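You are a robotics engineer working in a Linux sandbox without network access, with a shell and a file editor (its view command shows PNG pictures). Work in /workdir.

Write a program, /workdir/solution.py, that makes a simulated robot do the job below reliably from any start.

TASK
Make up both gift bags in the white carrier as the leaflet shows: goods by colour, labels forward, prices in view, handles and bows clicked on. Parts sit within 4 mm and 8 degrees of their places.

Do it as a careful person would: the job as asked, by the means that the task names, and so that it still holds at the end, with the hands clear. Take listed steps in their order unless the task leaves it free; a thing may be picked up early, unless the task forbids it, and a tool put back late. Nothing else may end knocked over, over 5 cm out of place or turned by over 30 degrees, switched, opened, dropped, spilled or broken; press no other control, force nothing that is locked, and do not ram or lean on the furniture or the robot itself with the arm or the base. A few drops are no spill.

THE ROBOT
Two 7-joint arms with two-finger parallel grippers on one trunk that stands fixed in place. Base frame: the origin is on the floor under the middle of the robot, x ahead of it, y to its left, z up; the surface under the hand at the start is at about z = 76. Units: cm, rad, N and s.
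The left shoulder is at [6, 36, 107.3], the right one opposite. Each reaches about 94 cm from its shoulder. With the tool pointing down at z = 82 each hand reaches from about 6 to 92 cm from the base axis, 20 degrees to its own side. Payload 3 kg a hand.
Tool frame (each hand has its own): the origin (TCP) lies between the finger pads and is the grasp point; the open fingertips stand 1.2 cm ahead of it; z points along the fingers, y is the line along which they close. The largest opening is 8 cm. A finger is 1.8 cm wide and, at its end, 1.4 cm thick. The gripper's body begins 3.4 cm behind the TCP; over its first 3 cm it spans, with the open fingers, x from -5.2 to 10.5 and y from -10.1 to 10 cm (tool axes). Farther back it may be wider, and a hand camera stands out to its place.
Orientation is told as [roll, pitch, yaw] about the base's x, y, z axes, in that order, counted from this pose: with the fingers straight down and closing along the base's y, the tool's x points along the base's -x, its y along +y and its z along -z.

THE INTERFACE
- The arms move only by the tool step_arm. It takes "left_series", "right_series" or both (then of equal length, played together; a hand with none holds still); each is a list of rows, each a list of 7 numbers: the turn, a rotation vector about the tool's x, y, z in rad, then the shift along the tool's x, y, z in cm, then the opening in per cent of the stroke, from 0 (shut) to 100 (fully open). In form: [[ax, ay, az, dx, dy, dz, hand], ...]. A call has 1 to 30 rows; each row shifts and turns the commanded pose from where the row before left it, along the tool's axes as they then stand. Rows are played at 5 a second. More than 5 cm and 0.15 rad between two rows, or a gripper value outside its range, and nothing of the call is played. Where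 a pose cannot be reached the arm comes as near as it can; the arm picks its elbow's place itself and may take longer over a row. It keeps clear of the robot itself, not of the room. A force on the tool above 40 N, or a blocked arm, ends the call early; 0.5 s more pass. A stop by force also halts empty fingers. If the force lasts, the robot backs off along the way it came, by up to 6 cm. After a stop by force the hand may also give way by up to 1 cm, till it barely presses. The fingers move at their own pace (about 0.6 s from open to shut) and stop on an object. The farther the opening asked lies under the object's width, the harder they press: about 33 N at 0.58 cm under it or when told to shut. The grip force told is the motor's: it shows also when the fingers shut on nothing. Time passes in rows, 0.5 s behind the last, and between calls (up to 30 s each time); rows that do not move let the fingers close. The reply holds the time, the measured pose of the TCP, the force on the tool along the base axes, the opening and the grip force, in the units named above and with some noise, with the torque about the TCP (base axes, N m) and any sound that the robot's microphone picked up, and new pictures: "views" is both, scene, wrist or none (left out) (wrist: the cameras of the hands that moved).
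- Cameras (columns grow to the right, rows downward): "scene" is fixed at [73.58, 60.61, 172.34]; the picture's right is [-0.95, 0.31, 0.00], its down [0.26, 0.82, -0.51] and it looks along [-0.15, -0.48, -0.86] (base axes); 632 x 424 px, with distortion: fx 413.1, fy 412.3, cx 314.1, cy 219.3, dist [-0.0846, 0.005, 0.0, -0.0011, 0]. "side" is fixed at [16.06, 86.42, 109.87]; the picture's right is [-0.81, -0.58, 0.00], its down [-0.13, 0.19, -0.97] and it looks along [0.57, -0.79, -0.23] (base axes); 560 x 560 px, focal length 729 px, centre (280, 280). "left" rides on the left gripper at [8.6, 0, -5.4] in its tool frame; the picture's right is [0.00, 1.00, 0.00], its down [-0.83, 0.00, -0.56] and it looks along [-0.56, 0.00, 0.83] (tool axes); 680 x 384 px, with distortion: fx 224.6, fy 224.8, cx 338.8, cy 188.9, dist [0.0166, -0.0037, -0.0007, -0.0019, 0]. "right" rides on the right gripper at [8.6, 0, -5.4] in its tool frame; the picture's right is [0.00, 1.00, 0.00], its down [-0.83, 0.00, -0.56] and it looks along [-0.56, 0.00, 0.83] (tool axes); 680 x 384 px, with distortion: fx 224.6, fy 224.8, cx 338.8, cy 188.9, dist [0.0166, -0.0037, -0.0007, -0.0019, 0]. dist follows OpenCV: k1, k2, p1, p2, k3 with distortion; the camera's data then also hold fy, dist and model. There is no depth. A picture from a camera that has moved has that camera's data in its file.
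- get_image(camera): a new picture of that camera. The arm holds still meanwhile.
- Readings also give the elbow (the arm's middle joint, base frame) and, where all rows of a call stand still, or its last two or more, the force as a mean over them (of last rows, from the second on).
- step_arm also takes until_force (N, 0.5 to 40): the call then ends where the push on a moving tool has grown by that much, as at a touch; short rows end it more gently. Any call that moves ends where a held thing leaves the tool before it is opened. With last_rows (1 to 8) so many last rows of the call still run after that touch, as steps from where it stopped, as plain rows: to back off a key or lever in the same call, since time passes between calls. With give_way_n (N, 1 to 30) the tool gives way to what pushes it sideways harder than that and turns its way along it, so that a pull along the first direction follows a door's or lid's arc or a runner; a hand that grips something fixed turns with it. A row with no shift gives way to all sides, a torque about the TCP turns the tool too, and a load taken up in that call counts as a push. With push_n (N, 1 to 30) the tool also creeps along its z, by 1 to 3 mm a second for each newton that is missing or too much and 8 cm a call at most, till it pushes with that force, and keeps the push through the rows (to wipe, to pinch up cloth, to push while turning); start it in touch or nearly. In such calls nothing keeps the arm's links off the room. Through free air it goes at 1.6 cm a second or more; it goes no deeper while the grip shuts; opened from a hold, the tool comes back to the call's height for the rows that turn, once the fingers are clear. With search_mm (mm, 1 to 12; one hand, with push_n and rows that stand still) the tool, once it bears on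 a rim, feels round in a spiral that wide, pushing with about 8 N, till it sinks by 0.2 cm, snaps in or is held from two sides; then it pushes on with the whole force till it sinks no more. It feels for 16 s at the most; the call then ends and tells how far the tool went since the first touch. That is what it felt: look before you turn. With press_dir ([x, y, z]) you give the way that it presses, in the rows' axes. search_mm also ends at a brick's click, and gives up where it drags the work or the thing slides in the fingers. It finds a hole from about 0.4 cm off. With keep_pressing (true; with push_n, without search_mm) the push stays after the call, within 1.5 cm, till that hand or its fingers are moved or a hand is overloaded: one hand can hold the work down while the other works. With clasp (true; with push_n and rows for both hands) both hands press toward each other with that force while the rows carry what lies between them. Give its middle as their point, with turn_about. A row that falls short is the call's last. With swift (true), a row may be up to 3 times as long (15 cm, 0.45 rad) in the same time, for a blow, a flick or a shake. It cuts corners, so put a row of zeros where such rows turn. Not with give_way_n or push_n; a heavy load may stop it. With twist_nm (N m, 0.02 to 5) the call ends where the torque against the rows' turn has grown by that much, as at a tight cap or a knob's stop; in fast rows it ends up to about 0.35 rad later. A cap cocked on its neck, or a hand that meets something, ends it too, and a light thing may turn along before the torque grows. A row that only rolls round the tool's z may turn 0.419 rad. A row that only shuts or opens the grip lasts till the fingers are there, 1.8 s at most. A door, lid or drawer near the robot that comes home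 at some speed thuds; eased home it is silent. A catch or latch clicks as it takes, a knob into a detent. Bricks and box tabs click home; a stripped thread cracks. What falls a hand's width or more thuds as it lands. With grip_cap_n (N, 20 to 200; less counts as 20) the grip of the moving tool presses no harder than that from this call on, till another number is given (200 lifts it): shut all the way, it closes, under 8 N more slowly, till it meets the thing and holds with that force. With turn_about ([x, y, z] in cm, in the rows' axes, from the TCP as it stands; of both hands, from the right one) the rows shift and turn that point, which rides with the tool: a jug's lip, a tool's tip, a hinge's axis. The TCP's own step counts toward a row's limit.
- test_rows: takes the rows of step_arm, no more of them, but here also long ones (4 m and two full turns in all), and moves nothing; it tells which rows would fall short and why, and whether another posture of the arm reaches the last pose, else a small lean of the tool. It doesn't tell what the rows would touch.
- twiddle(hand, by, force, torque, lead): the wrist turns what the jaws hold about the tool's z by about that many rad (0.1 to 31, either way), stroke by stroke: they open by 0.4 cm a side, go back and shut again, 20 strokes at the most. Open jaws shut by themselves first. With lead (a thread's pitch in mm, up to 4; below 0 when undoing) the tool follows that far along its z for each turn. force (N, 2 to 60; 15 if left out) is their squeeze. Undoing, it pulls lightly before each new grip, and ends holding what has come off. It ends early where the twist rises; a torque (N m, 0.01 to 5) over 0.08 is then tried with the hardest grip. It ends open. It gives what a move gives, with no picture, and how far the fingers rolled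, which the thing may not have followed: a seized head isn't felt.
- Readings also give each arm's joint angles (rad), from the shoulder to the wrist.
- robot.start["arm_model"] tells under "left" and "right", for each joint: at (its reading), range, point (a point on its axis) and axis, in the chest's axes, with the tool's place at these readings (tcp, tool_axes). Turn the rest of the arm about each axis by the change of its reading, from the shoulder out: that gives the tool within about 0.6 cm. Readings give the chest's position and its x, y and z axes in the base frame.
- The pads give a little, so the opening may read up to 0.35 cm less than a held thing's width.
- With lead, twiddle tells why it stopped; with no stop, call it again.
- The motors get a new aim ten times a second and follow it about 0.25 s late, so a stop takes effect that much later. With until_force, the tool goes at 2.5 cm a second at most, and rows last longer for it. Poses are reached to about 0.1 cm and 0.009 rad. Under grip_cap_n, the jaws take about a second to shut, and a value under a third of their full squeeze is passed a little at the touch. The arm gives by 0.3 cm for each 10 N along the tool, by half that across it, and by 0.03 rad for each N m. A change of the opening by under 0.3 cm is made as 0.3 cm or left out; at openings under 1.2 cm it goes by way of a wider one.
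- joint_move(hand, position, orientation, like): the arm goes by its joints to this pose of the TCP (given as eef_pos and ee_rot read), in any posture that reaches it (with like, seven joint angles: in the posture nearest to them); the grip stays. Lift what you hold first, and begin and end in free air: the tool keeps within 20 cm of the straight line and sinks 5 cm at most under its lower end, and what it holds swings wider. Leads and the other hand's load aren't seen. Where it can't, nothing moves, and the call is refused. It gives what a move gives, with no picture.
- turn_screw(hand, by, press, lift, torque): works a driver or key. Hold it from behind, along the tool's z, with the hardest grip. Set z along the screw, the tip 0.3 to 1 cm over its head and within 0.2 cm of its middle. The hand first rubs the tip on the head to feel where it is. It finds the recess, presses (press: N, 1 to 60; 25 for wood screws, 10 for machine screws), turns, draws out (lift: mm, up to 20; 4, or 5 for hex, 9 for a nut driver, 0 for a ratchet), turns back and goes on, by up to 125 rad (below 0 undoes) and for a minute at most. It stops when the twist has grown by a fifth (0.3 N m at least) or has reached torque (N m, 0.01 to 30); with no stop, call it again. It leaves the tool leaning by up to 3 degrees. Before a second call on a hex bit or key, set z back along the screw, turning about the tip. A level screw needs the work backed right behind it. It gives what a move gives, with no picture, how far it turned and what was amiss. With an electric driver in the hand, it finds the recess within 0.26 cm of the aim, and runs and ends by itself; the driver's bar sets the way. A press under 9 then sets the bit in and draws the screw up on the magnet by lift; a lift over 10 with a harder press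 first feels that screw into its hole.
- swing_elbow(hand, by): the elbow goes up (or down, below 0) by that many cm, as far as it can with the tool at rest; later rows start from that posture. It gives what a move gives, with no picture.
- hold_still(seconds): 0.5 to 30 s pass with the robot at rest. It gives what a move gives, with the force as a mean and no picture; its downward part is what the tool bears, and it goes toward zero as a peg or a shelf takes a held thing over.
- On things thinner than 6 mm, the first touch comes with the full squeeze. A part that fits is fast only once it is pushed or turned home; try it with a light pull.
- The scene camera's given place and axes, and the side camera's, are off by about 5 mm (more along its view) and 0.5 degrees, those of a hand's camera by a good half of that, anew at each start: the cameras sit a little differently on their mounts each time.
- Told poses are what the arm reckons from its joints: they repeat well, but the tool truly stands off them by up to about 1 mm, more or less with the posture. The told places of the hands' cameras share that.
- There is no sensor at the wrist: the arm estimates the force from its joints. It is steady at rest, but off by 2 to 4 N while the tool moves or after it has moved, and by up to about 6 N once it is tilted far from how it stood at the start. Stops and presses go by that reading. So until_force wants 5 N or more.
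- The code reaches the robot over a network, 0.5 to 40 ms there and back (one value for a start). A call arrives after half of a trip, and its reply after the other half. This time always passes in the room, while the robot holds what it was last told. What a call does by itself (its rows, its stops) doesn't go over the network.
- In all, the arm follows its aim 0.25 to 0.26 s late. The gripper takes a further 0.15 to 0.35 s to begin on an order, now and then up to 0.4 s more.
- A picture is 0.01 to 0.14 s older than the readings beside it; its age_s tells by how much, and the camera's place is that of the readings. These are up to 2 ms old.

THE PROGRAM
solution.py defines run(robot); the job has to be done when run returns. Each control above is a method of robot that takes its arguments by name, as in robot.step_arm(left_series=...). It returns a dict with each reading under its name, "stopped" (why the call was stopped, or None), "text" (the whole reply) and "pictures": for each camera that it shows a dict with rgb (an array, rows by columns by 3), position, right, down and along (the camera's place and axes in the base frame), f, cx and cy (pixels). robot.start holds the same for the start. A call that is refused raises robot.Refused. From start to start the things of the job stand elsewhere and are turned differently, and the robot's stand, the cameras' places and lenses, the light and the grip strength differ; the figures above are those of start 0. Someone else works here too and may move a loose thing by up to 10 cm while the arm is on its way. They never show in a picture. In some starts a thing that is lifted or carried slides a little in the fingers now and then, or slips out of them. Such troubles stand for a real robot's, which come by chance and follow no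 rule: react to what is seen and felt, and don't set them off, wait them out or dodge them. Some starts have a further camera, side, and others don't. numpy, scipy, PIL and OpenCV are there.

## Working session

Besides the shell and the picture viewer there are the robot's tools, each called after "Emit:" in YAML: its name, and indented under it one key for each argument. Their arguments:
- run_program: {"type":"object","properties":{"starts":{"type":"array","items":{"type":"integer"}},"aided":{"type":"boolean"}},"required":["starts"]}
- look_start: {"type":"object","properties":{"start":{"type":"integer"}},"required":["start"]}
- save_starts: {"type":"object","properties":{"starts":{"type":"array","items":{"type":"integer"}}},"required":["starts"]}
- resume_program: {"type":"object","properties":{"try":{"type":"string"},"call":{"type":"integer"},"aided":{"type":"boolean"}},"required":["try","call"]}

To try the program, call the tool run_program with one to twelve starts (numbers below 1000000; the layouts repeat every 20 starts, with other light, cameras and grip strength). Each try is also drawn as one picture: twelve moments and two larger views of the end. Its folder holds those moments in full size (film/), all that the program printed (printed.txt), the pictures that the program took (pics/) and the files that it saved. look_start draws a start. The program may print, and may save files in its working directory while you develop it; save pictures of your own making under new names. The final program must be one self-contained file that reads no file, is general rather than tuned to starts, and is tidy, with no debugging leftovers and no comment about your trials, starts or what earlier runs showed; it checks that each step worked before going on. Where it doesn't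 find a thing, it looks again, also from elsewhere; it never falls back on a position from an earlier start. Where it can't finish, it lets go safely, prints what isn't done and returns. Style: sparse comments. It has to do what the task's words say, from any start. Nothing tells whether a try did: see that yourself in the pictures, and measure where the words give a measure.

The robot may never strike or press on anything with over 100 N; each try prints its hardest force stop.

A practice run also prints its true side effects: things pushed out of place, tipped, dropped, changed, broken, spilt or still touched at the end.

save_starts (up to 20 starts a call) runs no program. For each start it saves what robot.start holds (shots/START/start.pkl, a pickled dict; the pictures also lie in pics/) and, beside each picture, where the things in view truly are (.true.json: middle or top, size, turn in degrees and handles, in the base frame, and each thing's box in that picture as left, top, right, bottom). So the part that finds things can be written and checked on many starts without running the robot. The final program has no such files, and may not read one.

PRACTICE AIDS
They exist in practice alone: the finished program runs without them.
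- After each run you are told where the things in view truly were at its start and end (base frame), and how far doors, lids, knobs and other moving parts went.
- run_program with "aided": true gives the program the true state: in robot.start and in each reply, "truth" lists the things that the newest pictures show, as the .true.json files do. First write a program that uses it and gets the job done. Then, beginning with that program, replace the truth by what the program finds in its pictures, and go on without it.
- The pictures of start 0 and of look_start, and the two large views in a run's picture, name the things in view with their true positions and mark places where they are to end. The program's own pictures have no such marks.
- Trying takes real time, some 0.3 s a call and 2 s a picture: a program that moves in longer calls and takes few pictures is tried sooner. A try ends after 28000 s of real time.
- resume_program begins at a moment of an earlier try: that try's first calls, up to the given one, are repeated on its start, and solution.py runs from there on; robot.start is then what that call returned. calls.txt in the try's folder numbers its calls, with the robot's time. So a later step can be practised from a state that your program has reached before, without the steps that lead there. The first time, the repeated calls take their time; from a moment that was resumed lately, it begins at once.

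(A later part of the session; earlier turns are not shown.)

```bash
cd /workdir && cat src/k_work.py
```

```text
# ---------------------------------------------------------------- handling the parts

# How high above its seat a part meets the rim that it has to pass.
ENTRY = {"tote": 1.45, "flag": 2.5, "pouf": 2.5, "gel": 9.05, "mist": 9.05, "handle": 2.55, "bow": 1.2}
CLICKING = ("handle", "bow")
SETBACKS = 4


class Astray(Trouble):
    """A thing is not where it was thought to be."""

    def __init__(self, thing, what):
        super().__init__(f"the {thing.name} {what}")
        self.thing = thing


def grips(arm, grasp):
    least = 0.3 if grasp.use == SHIFTS else 0.45 * grasp.width - 0.03
    return least < arm.width < grasp.width + 0.8


def sidesteps(kind):
    """The small changes of place to try in turn for a part that sticks; the first and the last are none."""
    along, across = ([frame(s * 0.17 * axis) for s in (1, -1)] for axis in (EX, EY))
    about = [turn(EZ, s * (1.3 if kind in ("tote", "handle") else 4)) for s in (1, -1)]
    return [np.eye(4), *across, *(about if kind == "bow" else along), *(across if kind == "bow" else about), np.eye(4)]


class Job:
    def __init__(self, rig):
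        self.rig, self.shunned, self.redone, self.trusted, self.inspected = rig, [], [], None, None

    def measure(self, views, *things, spreads=None):
        return measure(things, views, self.rig.known(*things), spreads)

    def expect(self, views, *things, spreads=None):
        """Measures things that must be there. One that was just found anew, or shows dimly in a hand, is trusted once."""
        trusted, self.trusted = self.trusted, None
        for thing in self.measure(views, *things, spreads=spreads):
            if thing is not trusted:
                self.trusted = thing if thing.holder and thing.clarity > 0.75 else None
                raise Astray(thing, "is not where it was")

    def look(self, thing, points, count, distance, views=()):
        """More pictures of a thing, by the nearer free hand if it can take them."""
        rig, found = self.rig, []
        for arm in sorted(rig.arms, key=lambda arm: -arm.side * thing.middle[1]):
            if len(found) < max(2, count - 1) and not arm.load:
                if not arm.other.load:
                    rig.clear(arm)
                found += glances(rig, arm, points, [thing], count - len(found), distance, from_above, [*views, *found])
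        return [*views, *found]

    def seek(self, thing):
        """Looks for a thing round where it was last; if it has gone from there, all over the table."""
        rig, line = self.rig, [thing]
        if thing.pose is None:
            found = find(thing, circuit(rig, 2), rig.known(), fallen=True)
        else:
            while line[0].host:
                line.insert(0, line[0].host)
            for arm in rig.arms:
                if not arm.load:
                    rig.park(arm)
            with rig.wary([lathe([(13, 0), (13, thing.shape.high[2])], BULK, 12)], shift(*thing.middle[:2], TABLE)):
                before, views = line[0].pose, self.look(line[0], ring(*thing.middle[:2], TABLE + 4, 7, 12), 5, 26)
            found = not any(t.adrift or self.measure(views, t) for t in line) and within(line[0], before, 1.5, 180)
            found = found or audit(rig, views + circuit(rig), thing)
            if thing.host and not within(thing, thing.host.pose @ thing.seat, 0.8, 8):
                thing.placed = False
        if not found:
            thing.lodge(None)
            thing.pose, thing.adrift = None, False
            raise Trouble(f"the {thing.name} was not found")
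        self.trusted = thing

    def inspect(self, part):
        """Finds a part's pose anew from close by, for those that can lie in ways that look alike from afar."""
        before, views = part.pose, self.look(part, dots(part), 5, 2.4 * part.shape.radius)
        others = self.rig.known(part)
        lead = refined(part, before, views, others, spread_for(part, before)).score - SURE[part.kind] - 0.05
        if not find(part, views, others, max(lead, 0)) or not within(part, before, 4, 181):
            part.put(before)
            self.expect(views, part)
        self.inspected = part.pose

    def take(self, arm, part, grasp):
        """Shuts the hand on a part that it stands off from."""
        rig, goal = self.rig, part.pose @ grasp.frame
        for away, speed, force in ((STANDOFF - 1.5, 6, None), (1.5, 2.5, 7), (0, 1.5, 6)):
            # The force reading is rough, so a touch counts only if it comes twice.
            target = goal @ shift(0, 0, -away)
            if all(apart(arm.pose, target)[0] > 0.4 and rig.creep(arm, target, speed, until_force=force) for _ in range(2)):
                break
        if apart(arm.pose, goal)[0] < 0.4:
            rig.set_jaws(arm, 0)
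            if grips(arm, grasp):
                part.lodge(None)
                arm.load, arm.grasp, part.holder = part, grasp, arm
                part.put(part.pose)
                part.squash(arm.width / grasp.width)
                return
        self.shunned.append((arm, grasp))
        rig.set_jaws(arm, grasp.opening)
        rig.slide(arm, goal @ shift(0, 0, -STANDOFF), 6)
        raise Astray(part, "could not be taken")

    def let_go(self, arm):
        arm.disown()
        self.rig.set_jaws(arm, arm.grasp.opening)
        self.rig.slide(arm, arm.aim @ shift(0, 0, -STANDOFF), 6)

    def still_held(self, arm):
        part = arm.load
        if part and not grips(arm, arm.grasp):
            part.adrift = True
            self.let_go(arm)
            raise Astray(part, "slipped out of the hand")

    def stand_off(self, arm, part, grasp):
        arm.opening = grasp.opening
        if not self.rig.reach(arm, part.pose @ grasp.frame @ shift(0, 0, -STANDOFF)):
            self.shunned.append((arm, grasp))
            raise Trouble(f"no free way for the {arm.name} hand")

    def fetch(self, part, step):
        rig, arm, lift = self.rig, step.arm, lift_of(part)
        rig.clear(arm)
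        self.stand_off(arm, part, step.grasp)
        self.expect([rig.shoot(arm)], part, spreads=[GLANCED])
        part.origin = part.pose
        self.take(arm, part, step.grasp)
        rig.must(rig.slide(arm, moved(arm.aim, (0, 0, lift)), 5))
        self.still_held(arm)

    def carry(self, part, pose):
        arm = part.holder
        self.rig.clear(arm)
        self.rig.must(not self.rig.reach(arm, pose @ inv(arm.grip)) and f"no free way for the {part.name}")
        self.still_held(arm)

    def watch(self, part, host=None, drop=0):
        """Measures a held part by pictures from both hands; tells whether it is held much as was thought."""
        rig, arm, before = self.rig, part.holder, part.pose
        things, count, wish = [part, host] if host else [part], 2, from_aside
        points = np.vstack([dots(part)] + [dots(t, t.shape.high[2] - 3) for t in things[1:]])
        subjects, aiming = things, host and part.kind == "bow"
        if aiming:
            points, subjects, count = apply(part.pose, ring(0, 0, 0.6, 1.2, 16)), [host], 3
            wish = lambda ways: 2 * from_aside(ways) + 1.5 * (ways @ host.pose[:3, 1]) ** 2
        elif part.kind in BOTTLES:
            wish = lambda ways: from_aside(ways) + 1.2 * ways @ part.pose[:3, 1]
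        sweep = [Thing("hand", None, moved(arm.pose, (0, 0, -f * drop)), PALM) for f in (0.5, 1)]
        views = [rig.shoot(arm)]
        views += glances(rig, arm.other, points, subjects, count, 17, wish, views, sweep)
        self.still_held(arm)
        if not part.faced:
            self.measure(views, part)
            orient(part, views, rig.known(part))
        self.expect(views, *things)
        if aiming:
            sharpen(part, host, views, rig.known(*things))
        return within(part, before, 1.5, 10)

    def rest(self, part, pose, careful=True):
        rig, arm, lift = self.rig, part.holder, LIFT[part.kind]
        self.carry(part, moved(pose, (0, 0, lift)))
        careful = careful and standing(pose)
        if careful and not self.watch(part, drop=lift):
            return
        any(rig.creep(arm, moved(pose, (0, 0, height)) @ inv(arm.grip), speed, until_force=6)
            for height, speed in ((lift - 0.5, 2.5), (1, 2.5), (-1, 1)))
        self.let_go(arm)
        part.put(moved(pose, (part.pose - pose)[:3, 3] * (1, 1, 0)))
        if careful:
            self.expect([rig.shoot(a) for a in rig.arms], part)

    def hand_over(self, part, step):
        rig, giver, taker = self.rig, part.holder, part.holder.other
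        self.carry(part, step.pose)
        if self.watch(part) and passable(giver.grasp._replace(frame=inv(giver.grip)), step.taken):
            self.stand_off(taker, part, step.taken)
            self.still_held(giver)
            self.expect([rig.shoot(a) for a in rig.arms], part, spreads=[GLANCED])
            self.take(taker, part, step.taken)
            self.let_go(giver)
            self.still_held(taker)

    def lower(self, part, goal):
        """Lets a part down over the goal till it touches; returns how high above the goal that is."""
        rig, arm, entry = self.rig, part.holder, ENTRY[part.kind]
        height = lambda: part.pose[2, 3] - goal[2, 3]
        for level, speed in ((height(), 2.5), (entry + 1.2, 2.5), (entry + 0.3, 1.5), (entry - 0.8, 1), (0.7, 2.5), (-1, 1)):
            if level < height() + 0.3 and rig.creep(arm, moved(goal, (0, 0, level)) @ inv(arm.grip), speed, until_force=6):
                break
        self.still_held(arm)
        return height()

    def press(self, part, clicks):
        """Presses a part home, harder each time; tells whether it has clicked or else withstands a light pull."""
        rig, arm = self.rig, part.holder
        for force in (13, 21, 31):
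            if rig.clicks == clicks:
                rig.slide(arm, moved(arm.aim, (0, 0, -0.4 - force / 12)), 0.8, until_force=force)
        if rig.clicks > clicks:
            return True
        home, loads = arm.pose, []
        for height in (0.1, 1):
            rig.slide(arm, moved(home, (0, 0, height)), 1, still=3)
            loads.append(arm.force[2])
        rig.slide(arm, home, 1, until_force=12)
        return loads[1] < min(loads[0], 0) - 3.5

    def insert(self, part, goal):
        """Lets a lined-up part down into its seat, and presses it home if it is to click; tells whether it went."""
        rig, arm, clicks, least = self.rig, part.holder, self.rig.clicks, np.inf
        for sidestep in sidesteps(part.kind):
            if np.isfinite(least):
                rig.must(rig.slide(arm, moved(arm.aim, (0, 0, 0.8)), 2.5))
            height = self.lower(part, goal @ sidestep)
            if height < 0.45 or rig.clicks > clicks:
                break
            if height < least - 0.12:
                least, goal = height, goal @ sidestep
        if part.kind in CLICKING:
            return rig.clicks > clicks or -0.7 < height < 0.95 and self.press(part, clicks)
        return -0.7 < height < 0.45

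    def seat(self, part, host, seat):
        rig, arm, hover, before = self.rig, part.holder, HOVER[part.kind], host.pose
        self.carry(part, moved(host.pose @ seat, (0, 0, hover)))
        steady = self.watch(part, host, hover)
        host.put(levelled(host.pose))
        if not within(host, before, 0.7, 5):
            host.put(before)
            raise Astray(host, "has moved")
        if steady and not part.faced:
            part.put(part.pose @ turn(EZ, 120 if part.kind == "mist" else 180))
        elif steady:
            goal = host.pose @ seat
            rig.must(rig.creep(arm, moved(goal, (0, 0, hover)) @ inv(arm.grip)))
            if not self.insert(part, goal):
                rig.slide(arm, moved(arm.aim, (0, 0, hover - part.pose[2, 3] + goal[2, 3])), 4)
                raise Trouble(f"the {part.name} did not go in")
            self.let_go(arm)
            if not self.verify(part, host, seat, part.kind in CLICKING):
                raise Astray(part, "is not in its seat")

    def dropped_in(self, part, host, seat, clicked):
        """Looks whether a part that slipped out over its seat has dropped into it."""
        goal = host.pose @ seat
        if np.linalg.norm((part.pose - goal)[:2, 3]) > 1.5:
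            return False
        part.put(goal)
        if part.kind in BOTTLES:
            orient(part, self.look(part, dots(part), 4, 20), self.rig.known(part))
        part.adrift = not self.verify(part, host, seat, clicked)
        if part.adrift or part.kind in CLICKING and not clicked:
            part.lodge(*(None, None) if part.adrift else (host, seat))
        return not part.adrift

    def verify(self, part, host, seat, fast):
        """Tells whether a part is in its seat. If it isn't fast there, and sits askew, it is to be set anew."""
        part.lodge(host, seat)
        views, left, stood = [self.rig.shoot(a) for a in self.rig.arms], part.pose, host.pose
        for closer in (False, True):
            if closer:
                host.put(stood)
                part.put(left)
                views = self.look(part, dots(part, part.shape.middle[2]), 3, 17, views)
            lost = part in self.measure(views, part, host, spreads=(RELEASED, None))
            host.put(levelled(host.pose))
            part.placed = fast or not lost and within(part, host.pose @ seat, 0.3 if part.kind == "pouf" else 0.7, 6)
            if part.placed:
                return True
        part.placed = part in self.redone and not lost
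        self.redone.append(part)
        return not lost

    def advance(self, part, host, seat):
        """Plans a part's way anew, and does the first step of it."""
        vague = part.kind == "bow" or not part.faced or not standing(part.pose)
        if vague and not (part.holder or part.host) and part.pose is not self.inspected:
            self.inspect(part)
        step = plan(self.rig, part, host and host.pose @ seat, self.shunned)
        if step is None:
            raise Astray(part, "cannot be handled as it is")
        if not part.holder:
            self.fetch(part, step)
        elif step.action == "rest":
            self.rest(part, step.pose)
        elif step.action == "pass":
            self.hand_over(part, step)
        else:
            self.seat(part, host, seat)

    def install(self, part, host=None, seat=None):
        """Works a part into its seat or, with no host, onto its foot."""
        self.shunned, astray, setbacks, clicks = [], part if part.pose is None or part.adrift else None, 0, self.rig.clicks
        for _ in range(25):
            try:
                if part.holder and setbacks:
                    self.rig.play(part.holder, [], 3)
                    self.still_held(part.holder)
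                if astray is part and host and part.adrift and self.dropped_in(part, host, seat, self.rig.clicks > clicks):
                    astray = None
                if astray and not astray.holder:
                    self.seek(astray)
                astray = None
                if part.placed if host else not part.holder and standing(part.pose):
                    return
                if host and host.kind != "carrier" and not host.placed:
                    break
                self.advance(part, host, seat)
            except Trouble as trouble:
                print(trouble)
                astray, setbacks = getattr(trouble, "thing", None), setbacks + 1
                if part.pose is None or host and host.pose is None or setbacks > SETBACKS:
                    break
        if part.holder:
            self.put_down(part)

    def put_down(self, part):
        """Frees the hand: at a bare place, or where the part came from, or else on whatever lies below."""
        rig, arm, step = self.rig, part.holder, plan(self.rig, part, None)
        with suppress(Trouble):
            self.rest(part, step.pose if step else part.origin, careful=False)
        if arm.load:
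            rig.slide(arm, moved(arm.aim, (0, 0, TABLE - dots(part)[:, 2].min() - 1)), 2.5, until_force=6)
            self.let_go(arm)
        part.adrift = True
```

```bash
cd /workdir && cat src/i_look.py src/c_parts.py
```

```text
# ---------------------------------------------------------------- choosing where to look from

# Eye, target and roll of the left camera's first round of the table; the right one's is its mirror image.
ROUND = [((44, 52, 105), (72, 32, 78), 0), ((62, 46, 113), (70, 36, 76), 0), ((37, 26, 100), (75, 28, 81), 0),
         ((66, 22, 114), (72, 29, 76), 30), ((46, 4, 104), (72, 26, 79), 0), ((62, 8, 112), (71, 8, 76), 0),
         ((43, 16, 103), (70, -6, 78), 0), ((56, 34, 116), (70, 14, 78), -50)]


@lru_cache(None)
def stations(distance):
    """Tool frames round a target at the origin, and the directions of their cameras from it."""
    frames, toward = [], []
    for azimuth, elevation in itertools.product(range(0, 360, 15), (8, 22, 36, 52, 70)):
        way = (turn(EZ, azimuth) @ turn(EY, -elevation))[:3, 0]
        for scale, roll, raised in itertools.product((1, 1.35, 1.8), (0, 180), (0, 18)):
            frames.append(facing(way * distance * scale, (0, 0, 0), roll, raised))
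            toward.append(way * scale)
    return np.array(frames), np.array(toward)


def viewpoints(rig, arm, points, subjects, wish, distance, space):
    """Free tool frames and postures from which the camera sees the points; the wish rates directions to the eye."""
    frames, ways = stations(distance)
    cost = wish(unit(ways)) + 2 * (np.linalg.norm(ways, axis=1) - 1)
    frames = shift(*points.mean(0)) @ frames
    wrists = frames[:, :3, 3] - 20.7 * frames[:, :3, 2]
    room = np.minimum(space.ball_room(wrists), space.ball_room((wrists + 2 * frames[:, :3, 3]) / 3) + 3)
    cost[(np.linalg.norm(wrists - SHOULDER[arm.name], axis=1) > 79) | (frames[:, 2, 2] > 0.2) | (room < 2)] = np.inf
    index = np.argsort(cost)[:min(300, np.isfinite(cost).sum())]
    if not len(index):
        return []
    q, ok = postures(arm.name, frames[index], 0.1)
    cost = cost[index] + strain(q) + 0.12 * np.linalg.norm(q - arm.joints, axis=1)
    cost[~ok | (space.arm_room(q) < 2)] = np.inf
    bodies = [(t.shape, t.pose) for t in rig.known(*subjects)] + arm.other.bodies()
    found = []
    for i in np.argsort(cost)[:np.isfinite(cost).sum()]:
        T = frames[index[i]]
        if len(found) > 2 and cost[i] >= found[2][0]:
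            break
        room = space.hand_room(T, 8)
        if room > 1.7:
            eye = T @ CAMERA
            local, hidden = apply(inv(eye), points), np.zeros(len(points), bool)
            for shape, pose in (*bodies, (fingers(8), T)):
                hidden |= shape.hides(pose, eye[:3, 3], points, 0.2)
            hidden |= (np.abs(local[:, :2]) > local[:, 2:] * (1.4, 0.75)).any(1)
            if hidden.mean() < 0.7:
                found = sorted(found + [(cost[i] + 5 * hidden.mean() + 3 - room, T, q[i])], key=lambda f: f[0])
    return [f[1:] for f in found[:3]]


def glances(rig, arm, points, subjects, count, distance=17, wish=None, taken=(), also=()):
    """Pictures of the points from places that differ from each other and from those of the views taken."""
    views, space = [], rig.space(arm, also=also)
    arm.opening = 8.0
    for _ in range(count):
        used = [unit(v.pose[:3, 3] - points.mean(0)) for v in (*taken, *views)]
        rate = lambda ways: (wish(ways) if wish else 0) + sum((4 * np.clip(ways @ u, 0, 1) ** 2 for u in used), 0 * ways[:, 0])
        if any(rig.reach(arm, *spot) for spot in viewpoints(rig, arm, points, subjects, rate, distance, space)):
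            views.append(rig.shoot(arm))
    return views


def from_aside(ways):
    return 3 * ways[:, 2] ** 2


def from_above(ways):
    return 6 * (ways[:, 2] - 0.7) ** 2


def dots(thing, low=-np.inf, high=np.inf):
    """A few points spread over a thing, between two heights of its own."""
    skin = thing.shape.skin
    skin = skin[(skin[:, 2] >= low) & (skin[:, 2] <= high)]
    return apply(thing.pose, skin[::max(1, len(skin) // 40)])


def clutter(leaflet):
    """The crowded ends of the table, which the leaflet stands among."""
    zones = [((86, 100), (-24, 20), (0, 33)), ((79, 88), (-28, -19), (0, 12)), ((78, 92), (5, 30), (0, 32)),
             ((70, 80), (7, 22), (0, 9)), ((-40, -21), (3, 20), (0, 32))]
    return Thing("clutter", None, leaflet.pose, Shape([box(*zone) for zone in zones], step=2.5))


def circuit(rig, lift=0):
    """A round of pictures, taken from above and in front of anything that may stand on the table."""
    views, arms = [], [arm for arm in rig.arms if not arm.load]
    for arm in arms:
        if arm.pose[0, 3] > 42 and not (rig.known() and rig.park(arm)):
            rig.must(rig.slide(arm, moved(arm.aim, (0, 0, max(0, 113 - arm.aim[2, 3]))), 20))
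    with rig.wary([box((49, 110), (-80, 70), (TABLE, 97.5)), box((78, 110), (-80, 70), (TABLE, 109))]):
        rig.park(arms[-1])
        for arm in arms:
            mirror, arm.opening = np.array([1, arm.side, 1]), 8.0
            for eye, target, roll in ROUND:
                if rig.reach(arm, facing(np.add(eye, (0, 2 * lift, lift)) * mirror, target * mirror, roll * arm.side)):
                    views.append(rig.shoot(arm))
            rig.park(arm)
    return views


def take_stock(rig):
    """Calibrates the cameras and finds the things of the job, the plainest first, with a second round if one is missed."""
    wanted = [Thing(kind) for kind in ("leaflet", "carrier", "flag", "flag")]
    wanted += [Thing(kind, colour) for kind in ("tote", "gel", "pouf", "mist", "handle", "bow") for colour in COLOURS]
    rig.things, rig.overview = wanted, circuit(rig)
    calibrate(rig.arms, rig.overview)
    for lift, margin in ((0, 0.17), (0, 0), (3, 0)):
        missed = [t for t in wanted if t.pose is None]
        if missed and lift:
            rig.overview += circuit(rig, lift)
        for thing in missed:
            find(thing, rig.overview, rig.known(), margin)
    for kind, held, slots in (("tray", "flag", FLAG_SLOTS), ("board", "handle", HANDLE_SLOTS)):
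        rig.things.append(find_stand(kind, [t for t in rig.known() if t.kind == held], slots, rig.overview, rig.known()))
    survey_table(rig)


def survey_table(rig):
    """Notes the table's front edge, and its crowded ends."""
    rig.fences = [clutter(t) for t in rig.known() if t.kind == "leaflet"]
    xs = np.arange(42.0, 70)
    level = np.isfinite(ground(rig, np.array([(x, y, TABLE) for x in xs for y in range(-20, 21, 2)]))).reshape(len(xs), -1)
    rig.brink = xs[np.argmax(level.mean(1) > 0.5)]


# ---------------------------------------------------------------- the hand and the parts
# A part's frame has x to its right, y to its back and z up, from the middle of its foot.

CAMERA = frame((8.6, 0, -5.4), np.array([[0, 1, 0], [-0.8264, 0, -0.5632], [-0.5632, 0, 0.8264]]).T)


def mirrored(levels):
    return [(x * a, y * b, z) for x, y, z in levels for a in (-1, 1) for b in (-1, 1)]


PALM = Shape([Solid(mirrored([(1.9, 10.2, -3.4), (3.2, 10.3, -8), (3.2, 10.3, -10.5)]), BULK),
              box((-5.3, 0), (-1.5, 1.5), (-9.5, -4.2)), box((8.75, 10.7), (-1.5, 1.5), (-8.1, -4.4)),
              rod((3, 0, -10), (9, 0, -7.2), 0.9, BULK, 6), lathe([(4.7, -10), (5.2, -29)], BULK, 8),
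              rod((0, 0, -14), (-6.3, -6.3, -14), 3.2, BULK, 6)], step=1.3)


@lru_cache(None)
def fingers(opening):
    levels = ((0.9, 1.4, 1.2), (1.0, 1.55, -0.7), (1.05, 2.6, -2.6), (1.05, 2.6, -3.5))
    return Shape([Solid([(x, side * (opening / 2 + y), z) for half, thick, z in levels
                         for x in (-half, half) for y in (0, thick)], BULK) for side in (-1, 1)], step=0.4)


def oblong(xs, ys, z):
    return [(xs[0], ys[0], z), (xs[1], ys[0], z), (xs[1], ys[1], z), (xs[0], ys[1], z)]


def tote_shape():
    solids = [box((-6.45, 6.45), (-5.35, 5.35), (0, 0.2), TINT), box((-6.15, 6.15), (-5.05, 0.05), (0.2, 7), TINT),
              box((-6.15, 6.15), (0, 5.05), (0.2, 3.5), TINT)]
    octagon = [(x - 2.6, y + 2.62, 3.5) for x, y in ((3.4, 1.15), (2.15, 2.4), (-2.15, 2.4), (-3.4, 1.15),
                                                     (-3.4, -1.15), (-2.15, -2.4), (2.15, -2.4), (3.4, -1.15))]
    marks = [mark(corners, EZ) for corners in (octagon, ring(3.65, 2.6, 3.5, 2.4, 40), oblong((2.75, 6.05), (-4.6, -4.2), 7),
                                               oblong((-6.1, 2.35), (-5, -0.25), 7))]
    for s in (-1, 1):
        for zs, look in (((8.85, 9.5), TINT), ((0.2, 8.85), CLEAR)):
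            solids += [box((s * 6.15, s * 6.45), (-5.35, 5.35), zs, look), box((-6.45, 6.45), (s * 5.05, s * 5.35), zs, look)]
        solids.append(box((s * 6.44, s * 7.8), (-0.78, 0.78), (5.7, 9.15), TINT))
        marks.append(mark(ring(s * 7.1, 0, 9.15, 0.45, 10), EZ))
    return Shape(solids, marks)


def carrier_shape():
    solids = [box((-16.5, 16.5), (s * 5.62, s * 6.6), (0, 2.4), PLAIN) for s in (-1, 1)]
    solids += [box(xs, (-6.6, 6.6), (0, 2.4), PLAIN) for xs in ((-16.5, -15.52), (-2.1, 2.1), (15.52, 16.5))]
    return Shape(solids + [box((-16, 16), (-6, 6), (0, 0.95))], prints=[Print("carrier", 0.15, 2.25, flat(-6.6))], step=0.8)


def handle_shape():
    arc = [(2.6 + 4.5 * np.cos(a), 0, 11.6 + 4.5 * np.sin(a)) for a in np.linspace(0, np.pi / 2, 9)]
    half = np.array([(7.1, 0, 0)] + arc)
    line = np.vstack([half, half[::-1] * (-1, 1, 1)])
    return Shape([rod(a, b, 0.3, TINT) for a, b in zip(line, line[1:])], step=0.4)


def gel_shape():
    prints = [Print(colour + " gel", 0.1, 11.8, wrapped(3.3, 2.25), colour) for colour in COLOURS]
    return Shape([lathe([(1.82, 13.9), (1.82, 16.85), (1.7, 17)], TINT),
                  lathe([(2.6, 0.2), (3.15, 1.1), (3.2, 2.0), (3.2, 11.2), (2.7, 12.7)], TINT, squash=0.675),
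                  lathe([(2.7, 0), (3.3, 1), (3.3, 12), (2, 13.9)], CLEAR, 16, 0.69)],
                 prints=prints + [Print("gel back", 0.1, 7.8, wrapped(-3.3, -2.25))])


def mist_shape():
    return Shape([lathe([(2.15, 0.2), (2.15, 13.7)], TINT), lathe([(1.17, 15.0), (1.17, 16.65)], PLAIN),
                  lathe([(0.6, 17.2), (0.6, 18.7)], PLAIN, 16),
                  lathe([(2.25, 0), (2.25, 14.3), (1.6, 15)], CLEAR, 16), lathe([(1.6, 15), (1.6, 19.4)], CLEAR, 16)],
                 prints=[Print(colour + " mist", 0.1, 13.4, wrapped(2.25, 2.25), colour) for colour in COLOURS])


LEAF = [(-3.05, 1.4, 3), (-3.35, 1.3, 4), (-3.45, 1.3, 5), (-3.25, 1.3, 6), (-2.85, 1.3, 7), (-2.15, 1.4, 8), (-1.45, 1.2, 9)]


def pouf_shape():
    rings = [ring(-0.05, 0.05, 4.52 + 4.45 * np.sin(a), 3.5 * np.cos(a) ** 0.89, 24, 0.6 / np.cos(a) ** 0.22)
             for a in np.linspace(-1.45, 1.45, 13)]
    leaf = [(x + dx, y, z) for x, _, z in LEAF[:5] + [(-3.05, 0, 8.8), (-1.25, 0, 9.5)] for dx in (-0.3, 0.3) for y in (0.6, 2)]
    return Shape([Solid(np.vstack(rings), TINT), Solid(leaf, BULK)])


def bow_shape():
    clip = [box((-0.9, 0.9), ys, zs, TINT) for ys, zs in (((-0.58, 0.58), (1.15, 2.7)), ((-0.58, -0.36), (0, 1.15)),
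                                                          ((0.36, 0.58), (0, 1.15)))]
    lobes = [Solid(corners.reshape(-1, 3) * 0.04 - (4.5, 4.5, 0), TINT) for corners in pattern("bow")]
    return Shape(clip + lobes + [box((-0.5, 0.5), (-1.1, 0.6), (2.6, 3.7))], step=0.4)


def flag_shape():
    return Shape([box((-2.1, 2.1), (-0.1, 0.1), (5.5, 9.5), PLAIN), box((-1.5, 1.5), (-0.1, 0.1), (0, 5.5), PLAIN)],
                 prints=[Print("flag", 0.1, 9.3, flat(-0.1))], step=0.4)


def leaflet_shape():
    return Shape([Solid([(x, y, z) for x in (-21, 21) for y, z in ((0, 0), (7.4, 29.6), (11.5, 0))], BULK)],
                 prints=[Print("leaflet", 0.4, 30, flat(0, 14))], step=1.2)


def tray_shape():
    solids = [box((-13.3, 13.3), (-12.5, 12.5), (0, 0.8), PLAIN)]
    for y in (-9.4, -1.8):
        solids += [box((4.3, 13.3), (y + s * 2.4, y + s * 2.7), (0.8, 3), PLAIN) for s in (-1, 1)]
        solids += [box(xs, (y - 2.7, y + 2.7), (0.8, 3), PLAIN) for xs in ((4.3, 4.6), (13, 13.3))]
    for y in (5.2, 10.7):
        solids.append(box((7.3, 11.7), (y - 0.65, y + 0.65), (0.8, 2.3), PLAIN))
    return Shape(solids, step=0.7)


def board_shape():
    solids = [box((-13, 13), (-14.75, 14.75), (0, 0.8), PLAIN)]
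    solids += [box((x - 1, x + 1), (y - 1, y + 1), (0.8, 4.8), PLAIN) for x in (-7.1, 7.1) for y in (7, 12.5)]
    solids += [box((-9.7, -6.7), (y - 0.3, y + 0.3), (0.8, 2.7), PLAIN) for y in (-10.35, -2.85)]
    return Shape(solids, step=0.5)


SHAPES = {"tray": tray_shape(), "board": board_shape(), "leaflet": leaflet_shape(), "carrier": carrier_shape(),
          "tote": tote_shape(), "flag": flag_shape(), "pouf": pouf_shape(), "gel": gel_shape(), "mist": mist_shape(),
          "handle": handle_shape(), "bow": bow_shape()}
RIBBON = Shape([Solid(np.vstack([solid.corners for solid in SHAPES["bow"].solids[3:]]), BULK)])
FLAG_SLOTS, HANDLE_SLOTS = [shift(9.5, y, 0) for y in (5.2, 10.7)], [shift(0, y, 0) for y in (7, 12.5)]


class Thing:
    """A thing on the table, in a hand (its holder) or in another thing (its host)."""

    def __init__(self, kind, colour=None, pose=None, shape=None):
        self.kind, self.colour, self.pose, self.shape = kind, colour, pose, shape or SHAPES[kind]
        self.name = f"{colour} {kind}" if colour else kind
        self.prints = [p for p in self.shape.prints if p.colour in (None, colour)]
        self.holder = self.host = self.origin = self.seat = None
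        self.guests, self.faced, self.placed, self.adrift, self.clarity = [], True, False, False, 1.0

    @property
    def middle(self):
        return apply(self.pose, self.shape.middle)

    def put(self, pose):
        for guest in self.guests:
            guest.put(pose @ inv(self.pose) @ guest.pose)
        self.pose = pose
        if self.holder:
            self.holder.grip = inv(self.holder.pose) @ pose

    def squash(self, ratio):
        """A soft part gives along the line on which the fingers close, and springs back."""
        self.shape = SHAPES[self.kind]
        if self.kind in ("bow", "pouf") and ratio < 0.94:
            squeeze = inv(self.holder.grip) @ np.diag([1, ratio, 1, 1]) @ self.holder.grip
            self.shape = Shape([Solid(apply(squeeze, s.corners), s.look) for s in self.shape.solids], step=0.5)

    def lodge(self, host, seat=None):
        if self.host:
            self.host.guests.remove(self)
        self.host, self.seat, self.placed = host, seat, False
        if host:
            host.guests.append(self)
```

```bash
cd /workdir && cat src/g_motion.py src/x_dev.py
```

```text
# ---------------------------------------------------------------- moving the arms

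class Trouble(Exception):
    """A step did not go as meant."""


class Arm:
    def __init__(self, name):
        self.name, self.side, self.lens = name, 1 if name == "left" else -1, Lens()
        self.home = upright(40, 44 * self.side, 112, 0) @ DOWN
        self.opening = 8.0
        self.aim = self.pose = self.joints = self.width = self.force = self.other = None
        self.load = self.grip = self.grasp = None

    def disown(self):
        if self.load.holder is self:
            self.load.squash(1)
            self.load.holder = None
        self.load = None

    def bodies(self):
        return [(fingers(round(self.width, 1)), self.pose), (PALM, self.pose)]


def links(hand, q):
    """Tool frames, and the centres of balls that fill the arm behind the hand."""
    T, points, axes = chain(hand, q)
    elbow, wrist, across = points[:, 3], points[:, 5], axes[:, 5]
    balls = [wrist + t * (elbow - wrist) + s * 6 * (1 - t) * across for t in (0, 0.2, 0.4) for s in (-1, 0, 1)]
    balls += [wrist + t * (elbow - wrist) for t in (0.6, 0.8, 1)] + [(wrist + T[:, :3, 3] - 20.7 * T[:, :3, 2]) / 2]
    return T, np.stack(balls, 1)


def strain(q):
    """How awkward postures are: near a joint's end, or with the forearm rolled far."""
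    near = np.clip(0.5 - np.minimum(q - JOINT_LOW, JOINT_HIGH - q), 0, None)
    return 10 * (near ** 2).sum(-1) + 0.25 * q[..., 4] ** 2 + 0.3 * q[..., 2] ** 2


class Space:
    """All that one arm has to keep clear of, as points."""
    BALL = 6.5

    def __init__(self, things, arm, other=None):
        """The other arm is given as its tool frame, posture and opening."""
        self.arm, clouds = arm, [apply(t.pose, t.shape.skin) for t in things]
        self.balls = None
        if other:
            clouds += [apply(other[0], shape.skin) for shape in (PALM, fingers(round(other[2], 1)))]
            self.balls = links(arm.other.name, other[1][None])[1][0]
        self.points = np.vstack(clouds)
        self.tree = cKDTree(self.points)

    def near(self, T, shape):
        return self.points[self.tree.query_ball_point(apply(T, shape.middle), shape.radius + 2, return_sorted=False)]

    def room(self, T, shape):
        """The clearance of a body, up to 3 cm."""
        room = min(shape.clearance(T, self.near(T, shape)), apply(T, shape.corners)[:, 2].min() - TABLE)
        if self.balls is not None:
            room = min(room, shape.clearance(T, self.balls, self.BALL + 4) - self.BALL - 1)
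        return room

    def least(self, shape, frames, need):
        """What a body has to spare, beyond the clearance needed, at the tightest of these frames; else zero."""
        spare = np.inf
        for T in frames:
            spare = min(spare, self.room(T, shape) - need)
            if spare <= 0:
                return 0
        return spare

    def ball_room(self, balls):
        room = np.minimum(self.tree.query(balls, distance_upper_bound=self.BALL + 5)[0], balls[..., 2] - TABLE)
        if self.balls is not None:
            room = np.minimum(room, np.linalg.norm(balls[..., None, :] - self.balls, axis=-1).min(-1) - self.BALL - 2)
        return room - self.BALL

    def arm_room(self, q):
        return self.ball_room(links(self.arm.name, q)[1]).min(1)

    def hand_room(self, T, opening, load=None, sag=0):
        """The clearance of the hand and its load (shape, grip), also if that should slide down by the sag."""
        room = min(self.room(T, PALM), self.room(T, fingers(round(opening, 1))))
        if load:
            room = min(room, self.room(T @ load[1], load[0]))
        if load and sag > 1:
            room = min(room, self.room(shift(0, 0, -sag) @ T @ load[1], load[0]) + 1)
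        return room


def pace(frames):
    """The running count of rows that a chain of frames needs."""
    far = np.linalg.norm(np.diff(frames[:, :3, 3], axis=0), axis=1) / 4.0
    wide = np.linalg.norm(rotvec(frames[:-1, :3, :3].transpose(0, 2, 1) @ frames[1:, :3, :3]), axis=1) / 0.125
    return np.r_[0, np.cumsum(np.maximum(far, wide) + 1e-6)]


def eased(rows):
    """Fractions of the way for a move of so many rows, with a gentle start and end."""
    steps = np.ones(int(rows) + 2)
    steps[[0, -1]] = 0.5
    return np.cumsum(steps) / steps.sum()


def between(A, B, fractions):
    turning = rotvec(inv(A) @ B)
    return [frame(A[:3, 3] + f * (B[:3, 3] - A[:3, 3]), A[:3, :3] @ spin(f * turning)) for f in fractions]


def route(arm, goal, posture, space, brink):
    """Tool frames to the goal along straight legs in joint space that touch nothing, or None."""
    load, opening = arm.load and (arm.load.shape, arm.grip), max(arm.opening, arm.width)
    ends, stances = np.array([arm.aim, goal]), np.array([arm.joints, posture])
    rooms = np.minimum([space.hand_room(T, opening, load) for T in ends], space.arm_room(stances))
    if rooms[1] < -0.3:
        return None

    def free(q, margin, sag):
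        """Whether postures keep the margin; less is asked near the ends."""
        frames = chain(arm.name, q)[0]
        away = frames[:, None, :3, 3] - ends[:, :3, 3]
        need = (np.minimum(rooms, margin / 2) - 0.15 + margin / 10 * np.linalg.norm(away, axis=2)).min(1).clip(None, margin)
        sags = np.linalg.norm(away[..., :2], axis=2).min(1).clip(0, sag)
        return (space.arm_room(q) >= need).all() and all(
            space.hand_room(frames[i], opening, load, sags[i]) >= need[i] for i in np.argsort(np.arange(len(q)) % 4))

    def leg(a, b, margin, sag):
        fine = np.linspace(0, 1, 40)
        rows = pace(chain(arm.name, a + fine[:, None] * (b - a))[0])
        along = lambda fractions: a + np.interp(fractions * rows[-1], rows, fine)[:, None] * (b - a)
        if free(along(np.linspace(0, 1, int(2 * rows[-1]) + 3)), margin, sag):
            return list(chain(arm.name, along(eased(rows[-1] * 2 / margin)))[0])

    def search(lifts, *spare):
        """The shortest way by postures near the two ends; a load is kept over the table where that can be done."""
        stops = [postures(arm.name, [arm.home])[0][0]]
        for T, q in zip(ends, stances):
            frames = np.array([moved(T, by) for by in (*lifts, -9 * T[:3, 2], -5 * T[:3, 2])])
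            stops += list(solve_arm(arm.name, frames, np.tile(q, (len(frames), 1)), 15)[0])
        stops, legs = np.array([*stances, *(q for q in stops if free(q[None], *spare))]), {}
        lengths = np.linalg.norm((stops[:, None] - stops) * (2.5, 2.5, 1, 2, 0.7, 1, 0.7), axis=2) + 0.05
        lengths += bool(load) * np.clip(brink + 4 - chain(arm.name, stops)[0][:, 0, 3], 0, 5)
        for _ in range(400):
            before, way = dijkstra(lengths, indices=0, return_predecessors=True)[1], [1]
            while way[0] > 0:
                way.insert(0, before[way[0]])
            if way[0] < 0:
                break
            pairs = list(zip(way, way[1:]))
            for i, j in pairs[:1] + pairs[:0:-1]:
                legs[i, j] = legs.get((i, j)) or leg(stops[i], stops[j], *spare)
                if not legs[i, j]:
                    lengths[i, j] = lengths[j, i] = np.inf
                    break
            else:
                return [T for pair in pairs for T in legs[pair]][:-1] + [goal]

    usual = [(0, 0, 6), (0, 0, 14), (-10, 0, 5), (-12, 0, 14), (-22, 8 * arm.side, 22), (0, 0, 19), (0, 0, 24)]
    wider = usual + list(itertools.product((-12, -5, 0), (-8, 0, 8), (3, 10)))
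    tries = [(usual, 2.0, 3)] + [(wider, 1.2, 3)] * bool(load) + [(wider, 1.2, 0)]
    return next(filter(None, (search(*terms) for terms in tries)), None)


class Rig:
    """The two arms, their cameras, and the things known to be about them."""
    SHORT = "the pose was not reached"

    def __init__(self, robot):
        self.robot, self.things, self.fences, self.overview, self.clicks = robot, [], [], [], 0
        self.brink = 0.0
        self.left, self.right = self.arms = [Arm(h) for h in HANDS]
        self.left.other, self.right.other = self.right, self.left
        self.read(robot.start)
        for arm in self.arms:
            arm.aim = arm.pose

    def read(self, reply):
        self.reply = reply
        self.clicks += sum(line.count("click") + line.count("snap") for line in reply["text"].splitlines() if "heard" in line)
        for arm in self.arms:
            R = Rotation.from_euler("xyz", reply[arm.name + "_ee_rot"]).as_matrix() @ DOWN[:3, :3]
            arm.pose, arm.joints = frame(reply[arm.name + "_eef_pos"], R), np.array(reply[arm.name + "_joint angles"])
            arm.width, arm.force = reply[arm.name + "_grip_width"], np.array(reply[arm.name + "_ft_force"])
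            if arm.load:
                arm.load.pose = arm.pose @ arm.grip

    def call(self, control, **arguments):
        try:
            self.read(getattr(self.robot, control)(**{k: v for k, v in arguments.items() if v is not None}))
        except self.robot.Refused as refusal:
            raise Trouble(f"the robot refused a move: {refusal}") from None

    def known(self, *but):
        return [t for t in self.things if t.pose is not None and t not in but]

    def space(self, arm, *but, alone=False, also=()):
        other = None if alone else (arm.other.pose, arm.other.joints, arm.other.width)
        return Space([*self.known(arm.load, *but), *self.fences, *also], arm, other)

    @contextmanager
    def wary(self, solids, pose=np.eye(4)):
        """Keeps the arms out of a space in which anything may stand."""
        self.fences.append(Thing("unknown", None, pose, Shape(solids, step=2.5)))
        try:
            yield
        finally:
            self.fences.pop()

    def play(self, arm, path, still=0, **options):
        """Leads the tool through these frames; returns why it stopped early, or None."""
        frames = [arm.aim]
        for T in path:
            count = int(np.divide(apart(frames[-1], T), (4.8, 8.3)).max()) + 1
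            frames += between(frames[-1], T, np.arange(1, count + 1) / count)
        frames += frames[-1:] * still
        rows = [[*rotvec(D), *D[:3, 3], arm.opening / 0.08] for D in (inv(A) @ B for A, B in zip(frames, frames[1:]))]
        for i in range(0, len(rows), 30):
            self.call("step_arm", **{arm.name + "_series": np.array(rows[i:i + 30]).tolist()}, **options)
            arm.aim = frames[min(i + 30, len(rows))]
            far, wide = apart(arm.pose, arm.aim)
            if self.reply["stopped"] or far > 1.5 or wide > 5:
                arm.aim = arm.pose
                return self.reply["stopped"] or self.SHORT
        return None

    def slide(self, arm, goal, speed=10.0, **options):
        """A straight move at so many cm a second."""
        far, wide = apart(arm.aim, goal)
        return self.play(arm, between(arm.aim, goal, eased(max(5 * far / speed, wide / 6))), **options)

    def creep(self, arm, goal, speed=4.0, **options):
        """A straight move that makes up for how far the tool now stands from its aim."""
        return self.slide(arm, goal @ inv(arm.pose) @ arm.aim, speed, **options)

    def must(self, stop):
        if stop:
            raise Trouble(stop)

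    def reach(self, arm, goal, posture=None, still=2):
        """Moves round all that is known, if there is a way; tells whether there was."""
        if np.less(apart(arm.aim, goal), (0.01, 0.1)).all():
            return True
        if np.less(apart(arm.aim, goal), (0.6, 3)).all():
            return not self.slide(arm, goal, 3)
        if posture is None:
            posture = next((q[0] for q, ok in (postures(arm.name, [goal], m) for m in (0.08, 0.02)) if ok[0]), None)
        path = None if posture is None else route(arm, goal, posture, self.space(arm), self.brink)
        stop = self.SHORT if path is None else self.play(arm, path, still)
        self.must(stop != self.SHORT and stop)
        return not stop

    def park(self, arm):
        if not self.reach(arm, arm.home, still=0):
            return False
        easy = postures(arm.name, [arm.home])[0][0]
        if np.abs(arm.joints - easy).max() > 0.7 and not arm.load:
            self.call("joint_move", hand=arm.name, position=arm.home[:3, 3].tolist(), orientation=[0, 0, 0], like=easy.tolist())
            arm.aim = arm.pose
        return True

    def clear(self, arm):
        """Sends the other hand home; this one goes first if it is in the way."""
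        return self.park(arm.other) or self.park(arm) and self.park(arm.other)

    def set_jaws(self, arm, opening, **options):
        arm.opening = float(np.clip(opening, 0, 8))
        return self.play(arm, [], 2, **options)

    def shoot(self, arm):
        picture = self.robot.get_image(camera=arm.name)["pictures"][arm.name]
        return View(picture, arm.lens, arm.bodies()[:1] + arm.other.bodies())


def facing(eye, target, roll=0.0, raised=0.0):
    """The tool frame whose camera looks from the eye to the target, seen so many degrees clear of the fingers."""
    along = unit(np.subtract(target, eye))
    right = unit(np.cross(EZ, along))
    return frame(eye, np.array([right, np.cross(along, right), along]).T) @ turn(EZ, roll) @ turn(EX, -raised) @ inv(CAMERA)


# ================================================================ development only
import pickle, time, sys, traceback, os, re
np.set_printoptions(precision=2, suppress=True, linewidth=220)
NAMES = {'gift tote': 'tote', 'rose pouf': 'pouf', 'shower gel': 'gel', 'body mist': 'mist', 'tote handle': 'handle', 'clip bow': 'bow', 'price flag': 'flag', 'bag carrier': 'carrier'}
def p6(T): return np.r_[T[:3, 3], Rotation.from_matrix(T[:3, :3]).as_euler('xyz', degrees=True)]
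def s6(T): x = p6(T); return '[%.2f %.2f %.2f|%.1f %.1f %.1f]' % tuple(x)
def from_truth(ts):
    out = []
    for t in ts:
        k = [v for n, v in NAMES.items() if n in t['name']]
        if not k: continue
        k = k[0]; c = {'purple': 'purple', 'violet': 'purple', 'orange': 'orange', 'citrus': 'orange'}.get(t['name'].split()[0])
        out.append(Thing(k, c, upright(*t['centre'], t['yaw']) @ turn(EX, t['tilt'] if k != 'flag' else -t['tilt']) @ shift(0, 0, -t['size'][2] / 2))); out[-1].t = t
    return out
LOG, TAG, TRACE, CALLS, TRUTH, T0 = [], [''], [], [0], [None], time.time()
def note(*a): TRACE.append(' '.join(str(x) for x in a))
class Proxy:
    def __init__(s, r): s.r = r; s.start = r.start; s.Refused = r.Refused
    def __getattr__(s, n):
        def call(**k):
            CALLS[0] += 1; rep = getattr(s.r, n)(**k)
            if n == 'get_image': TRUTH[0] = rep.get('truth'); return rep
            h = 'left' if 'left_series' in k or k.get('hand') == 'left' else 'right'
            extra = [l for l in rep['text'].split('\n') if not re.match(r'(time|left_|right_|chest|truth|(left|right) joints allow)', l) and l.strip()]
            opts = {a: (np.round(b, 2).tolist() if a == 'press_dir' else b) for a, b in k.items() if 'series' not in a and a not in ('position', 'orientation', 'like')}
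            note('  #%d %.1f %s %s' % (CALLS[0], rep['time'], h[0], n if n != 'step_arm' else len(k[h + '_series'])), opts or '', np.round(rep[h + '_eef_pos'], 2), 'F', np.round(rep[h + '_ft_force'], 1), 'w', rep[h + '_grip_width'], ' / '.join(extra)[:260])
            return rep
        return call
def versus(t):
    c = [u for u in from_truth(TRUTH[0] or []) if u.name == t.name]
    if not c or t.pose is None: return ''
    mid = apply(t.pose, (0, 0, c[0].t['size'][2] / 2)); u = min(c, key=lambda u: np.linalg.norm(u.t['centre'] - mid))
    return 'err %s yaw %.1f tilt %.1f/%s' % (mid - u.t['centre'], (heading(t.pose[:3, 0]) - u.t['yaw'] + 180) % 360 - 180, np.degrees(np.arccos(min(1, t.pose[2, 2]))), u.t['tilt'])
def _shoot(self, arm):
    r = self.robot.get_image(camera=arm.name); pic = r['pictures'][arm.name]
    v = View(pic, arm.lens, arm.bodies()[:1] + arm.other.bodies()); v.id = len(LOG)
    LOG.append(dict(tag=TAG[0], hand=arm.name, pic={k: x for k, x in pic.items() if k != 'rgb'}, png=cv2.imencode('.jpg', pic['rgb'], [1, 97, cv2.IMWRITE_JPEG_SAMPLING_FACTOR, cv2.IMWRITE_JPEG_SAMPLING_FACTOR_444])[1], lens=arm.lens, truth=r.get('truth'), time=self.reply['time'],
                    poses={a.name: a.pose for a in self.arms}, widths={a.name: a.width for a in self.arms}, joints={a.name: a.joints for a in self.arms}, things=[(t.kind, t.colour, t.pose) for t in self.known()]))
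    note('  #%d view %d %s' % (CALLS[0], v.id, arm.name[0])); return v
Rig.shoot = _shoot
_fit = fit
SCORES = {}
def fit(beliefs, views, *a):
    r = _fit(beliefs, views, *a)
    for b in beliefs: SCORES.setdefault(b.thing, []).append(b)
    return r
_measure, _find = measure, find
def measure(things, views, others, spreads=None):
    SCORES.clear(); old = [t.pose for t in things]; r = _measure(things, views, others, spreads)
    for t, T in zip(things, old):
        m = frame(t.shape.middle); S = SCORES[t]
        note('    fit', [getattr(v, 'id', -1) for v in views], t.name, 's' + '/'.join('%.2f' % b.score for b in S[:2] + S[2:][-2:]), 'n%d' % S[-1].support, 'd', s6(inv(T @ m) @ t.pose @ m), versus(t), 'LOST' * (t in r))
    return r
def find(thing, views, others, *a, **k):
    SCORES.clear(); r = _find(thing, views, others, *a, **k)
    note('    find', thing.name, r, 's%.2f' % max([b.score for S in SCORES.values() for b in S] + [0]), s6(thing.pose) if r else '', 'unfaced' * (not thing.faced), versus(thing) if len(LOG) > 16 else '')
    return r
_sharpen = sharpen
def sharpen(bow, handle, views, others):
    SCORES.clear(); T = bow.pose; _sharpen(bow, handle, views, others)
    note('    fit clip', ['%.2f' % b.score for S in SCORES.values() for b in S], 'd', s6(inv(T) @ bow.pose), versus(bow))
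_plan = plan
def plan(*a):
    t = time.time(); r = _plan(*a)
    if time.time() - t > 8: note('   plan took %.0fs' % (time.time() - t))
    return r
def wrap(name):
    f = getattr(Job, name)
    def g(self, *a, **k):
        part = [x for x in a if isinstance(x, Thing)][:1]; old = TAG[0]
        TAG[0] = (part[0].name + ' ' if part else '') + name
        st = [x for x in a if isinstance(x, Step)]
        if name != 'lower': note(TAG[0].upper() if name == 'install' else ' ' + TAG[0], *(['%s %s c%.1f w%.1f' % (st[0].arm.name, st[0].action, st[0].cost, st[0].grasp.width), s6(st[0].grasp.frame)] if st else []))
        if name == 'install': checkpoint(self.rig, part[0].name)
        try: r = f(self, *a, **k)
        except Trouble as e: note('   !!', name, type(e).__name__, e); raise
        finally: TAG[0] = old
        if name == 'lower': note('   height %.2f' % r)
        if name == 'install': note(' = %s' % part[0].name, s6(inv(a[1].pose @ a[2]) @ part[0].pose) if part[0].pose is not None and len(a) > 1 and a[1].pose is not None else None, part[0].placed, 'real %.0fs' % (time.time() - T0))
        return r
    setattr(Job, name, g)
for _n in [n for n in vars(Job) if n in ('install', 'fetch', 'rest', 'hand_over', 'seat', 'seek', 'inspect', 'verify', 'put_down', 'lower')]: wrap(_n)
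STATES = {}
def checkpoint(rig, name):
    idx = {id(t): i for i, t in enumerate(rig.things)}
    STATES[CALLS[0]] = dict(name=name, things=[(t.kind, t.colour, t.pose, t.faced, idx.get(id(t.host))) for t in rig.things], arms=[(a.aim, a.opening, a.lens.fix, a.lens.white) for a in rig.arms])
    note('checkpoint', CALLS[0])
def restore(rig, run, call):
    S = pickle.load(open(run + '/states.pkl', 'rb'))[call]; CALLS[0] = call
    rig.things = [Thing(*t[:3]) for t in S['things']]
    for t, s in zip(rig.things, S['things']):
        t.faced = s[3]; t.lodge(None if s[4] is None else rig.things[s[4]], None if s[4] is None else inv(rig.things[s[4]].pose) @ t.pose); t.placed = s[4] is not None
    for a, s in zip(rig.arms, S['arms']): a.aim, a.opening, a.lens.fix, a.lens.white = s
    for s in pickle.load(open(run + '/log.pkl', 'rb'))[:16]:
        h = s['hand']; o = 'left' if h == 'right' else 'right'; s['lens'] = rig.arms[h == 'right'].lens; LOG.append(s)
        rig.overview.append(View(dict(s['pic'], rgb=cv2.imdecode(s['png'], 1)), s['lens'], [(fingers(8), s['poses'][h]), (PALM, s['poses'][o])]))
    survey_table(rig)
def dump():
    pickle.dump([dict(s, lens=(s['lens'].fix, s['lens'].white)) for s in LOG], open('log.pkl', 'wb'))
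    pickle.dump(STATES, open('states.pkl', 'wb')); open('trace.txt', 'w').write('\n'.join(TRACE) + '\n')
_run, RESUME = run, None
def run(robot):
    global take_stock
    try:
        if RESUME: take_stock = lambda rig: restore(rig, *RESUME)
        _run(Proxy(robot))
    except BaseException:
        note(traceback.format_exc()); print(''.join(traceback.format_exc().splitlines(True)[-3:]))
    dump(); print('real %.0fs calls %d' % (time.time() - T0, CALLS[0]))
```

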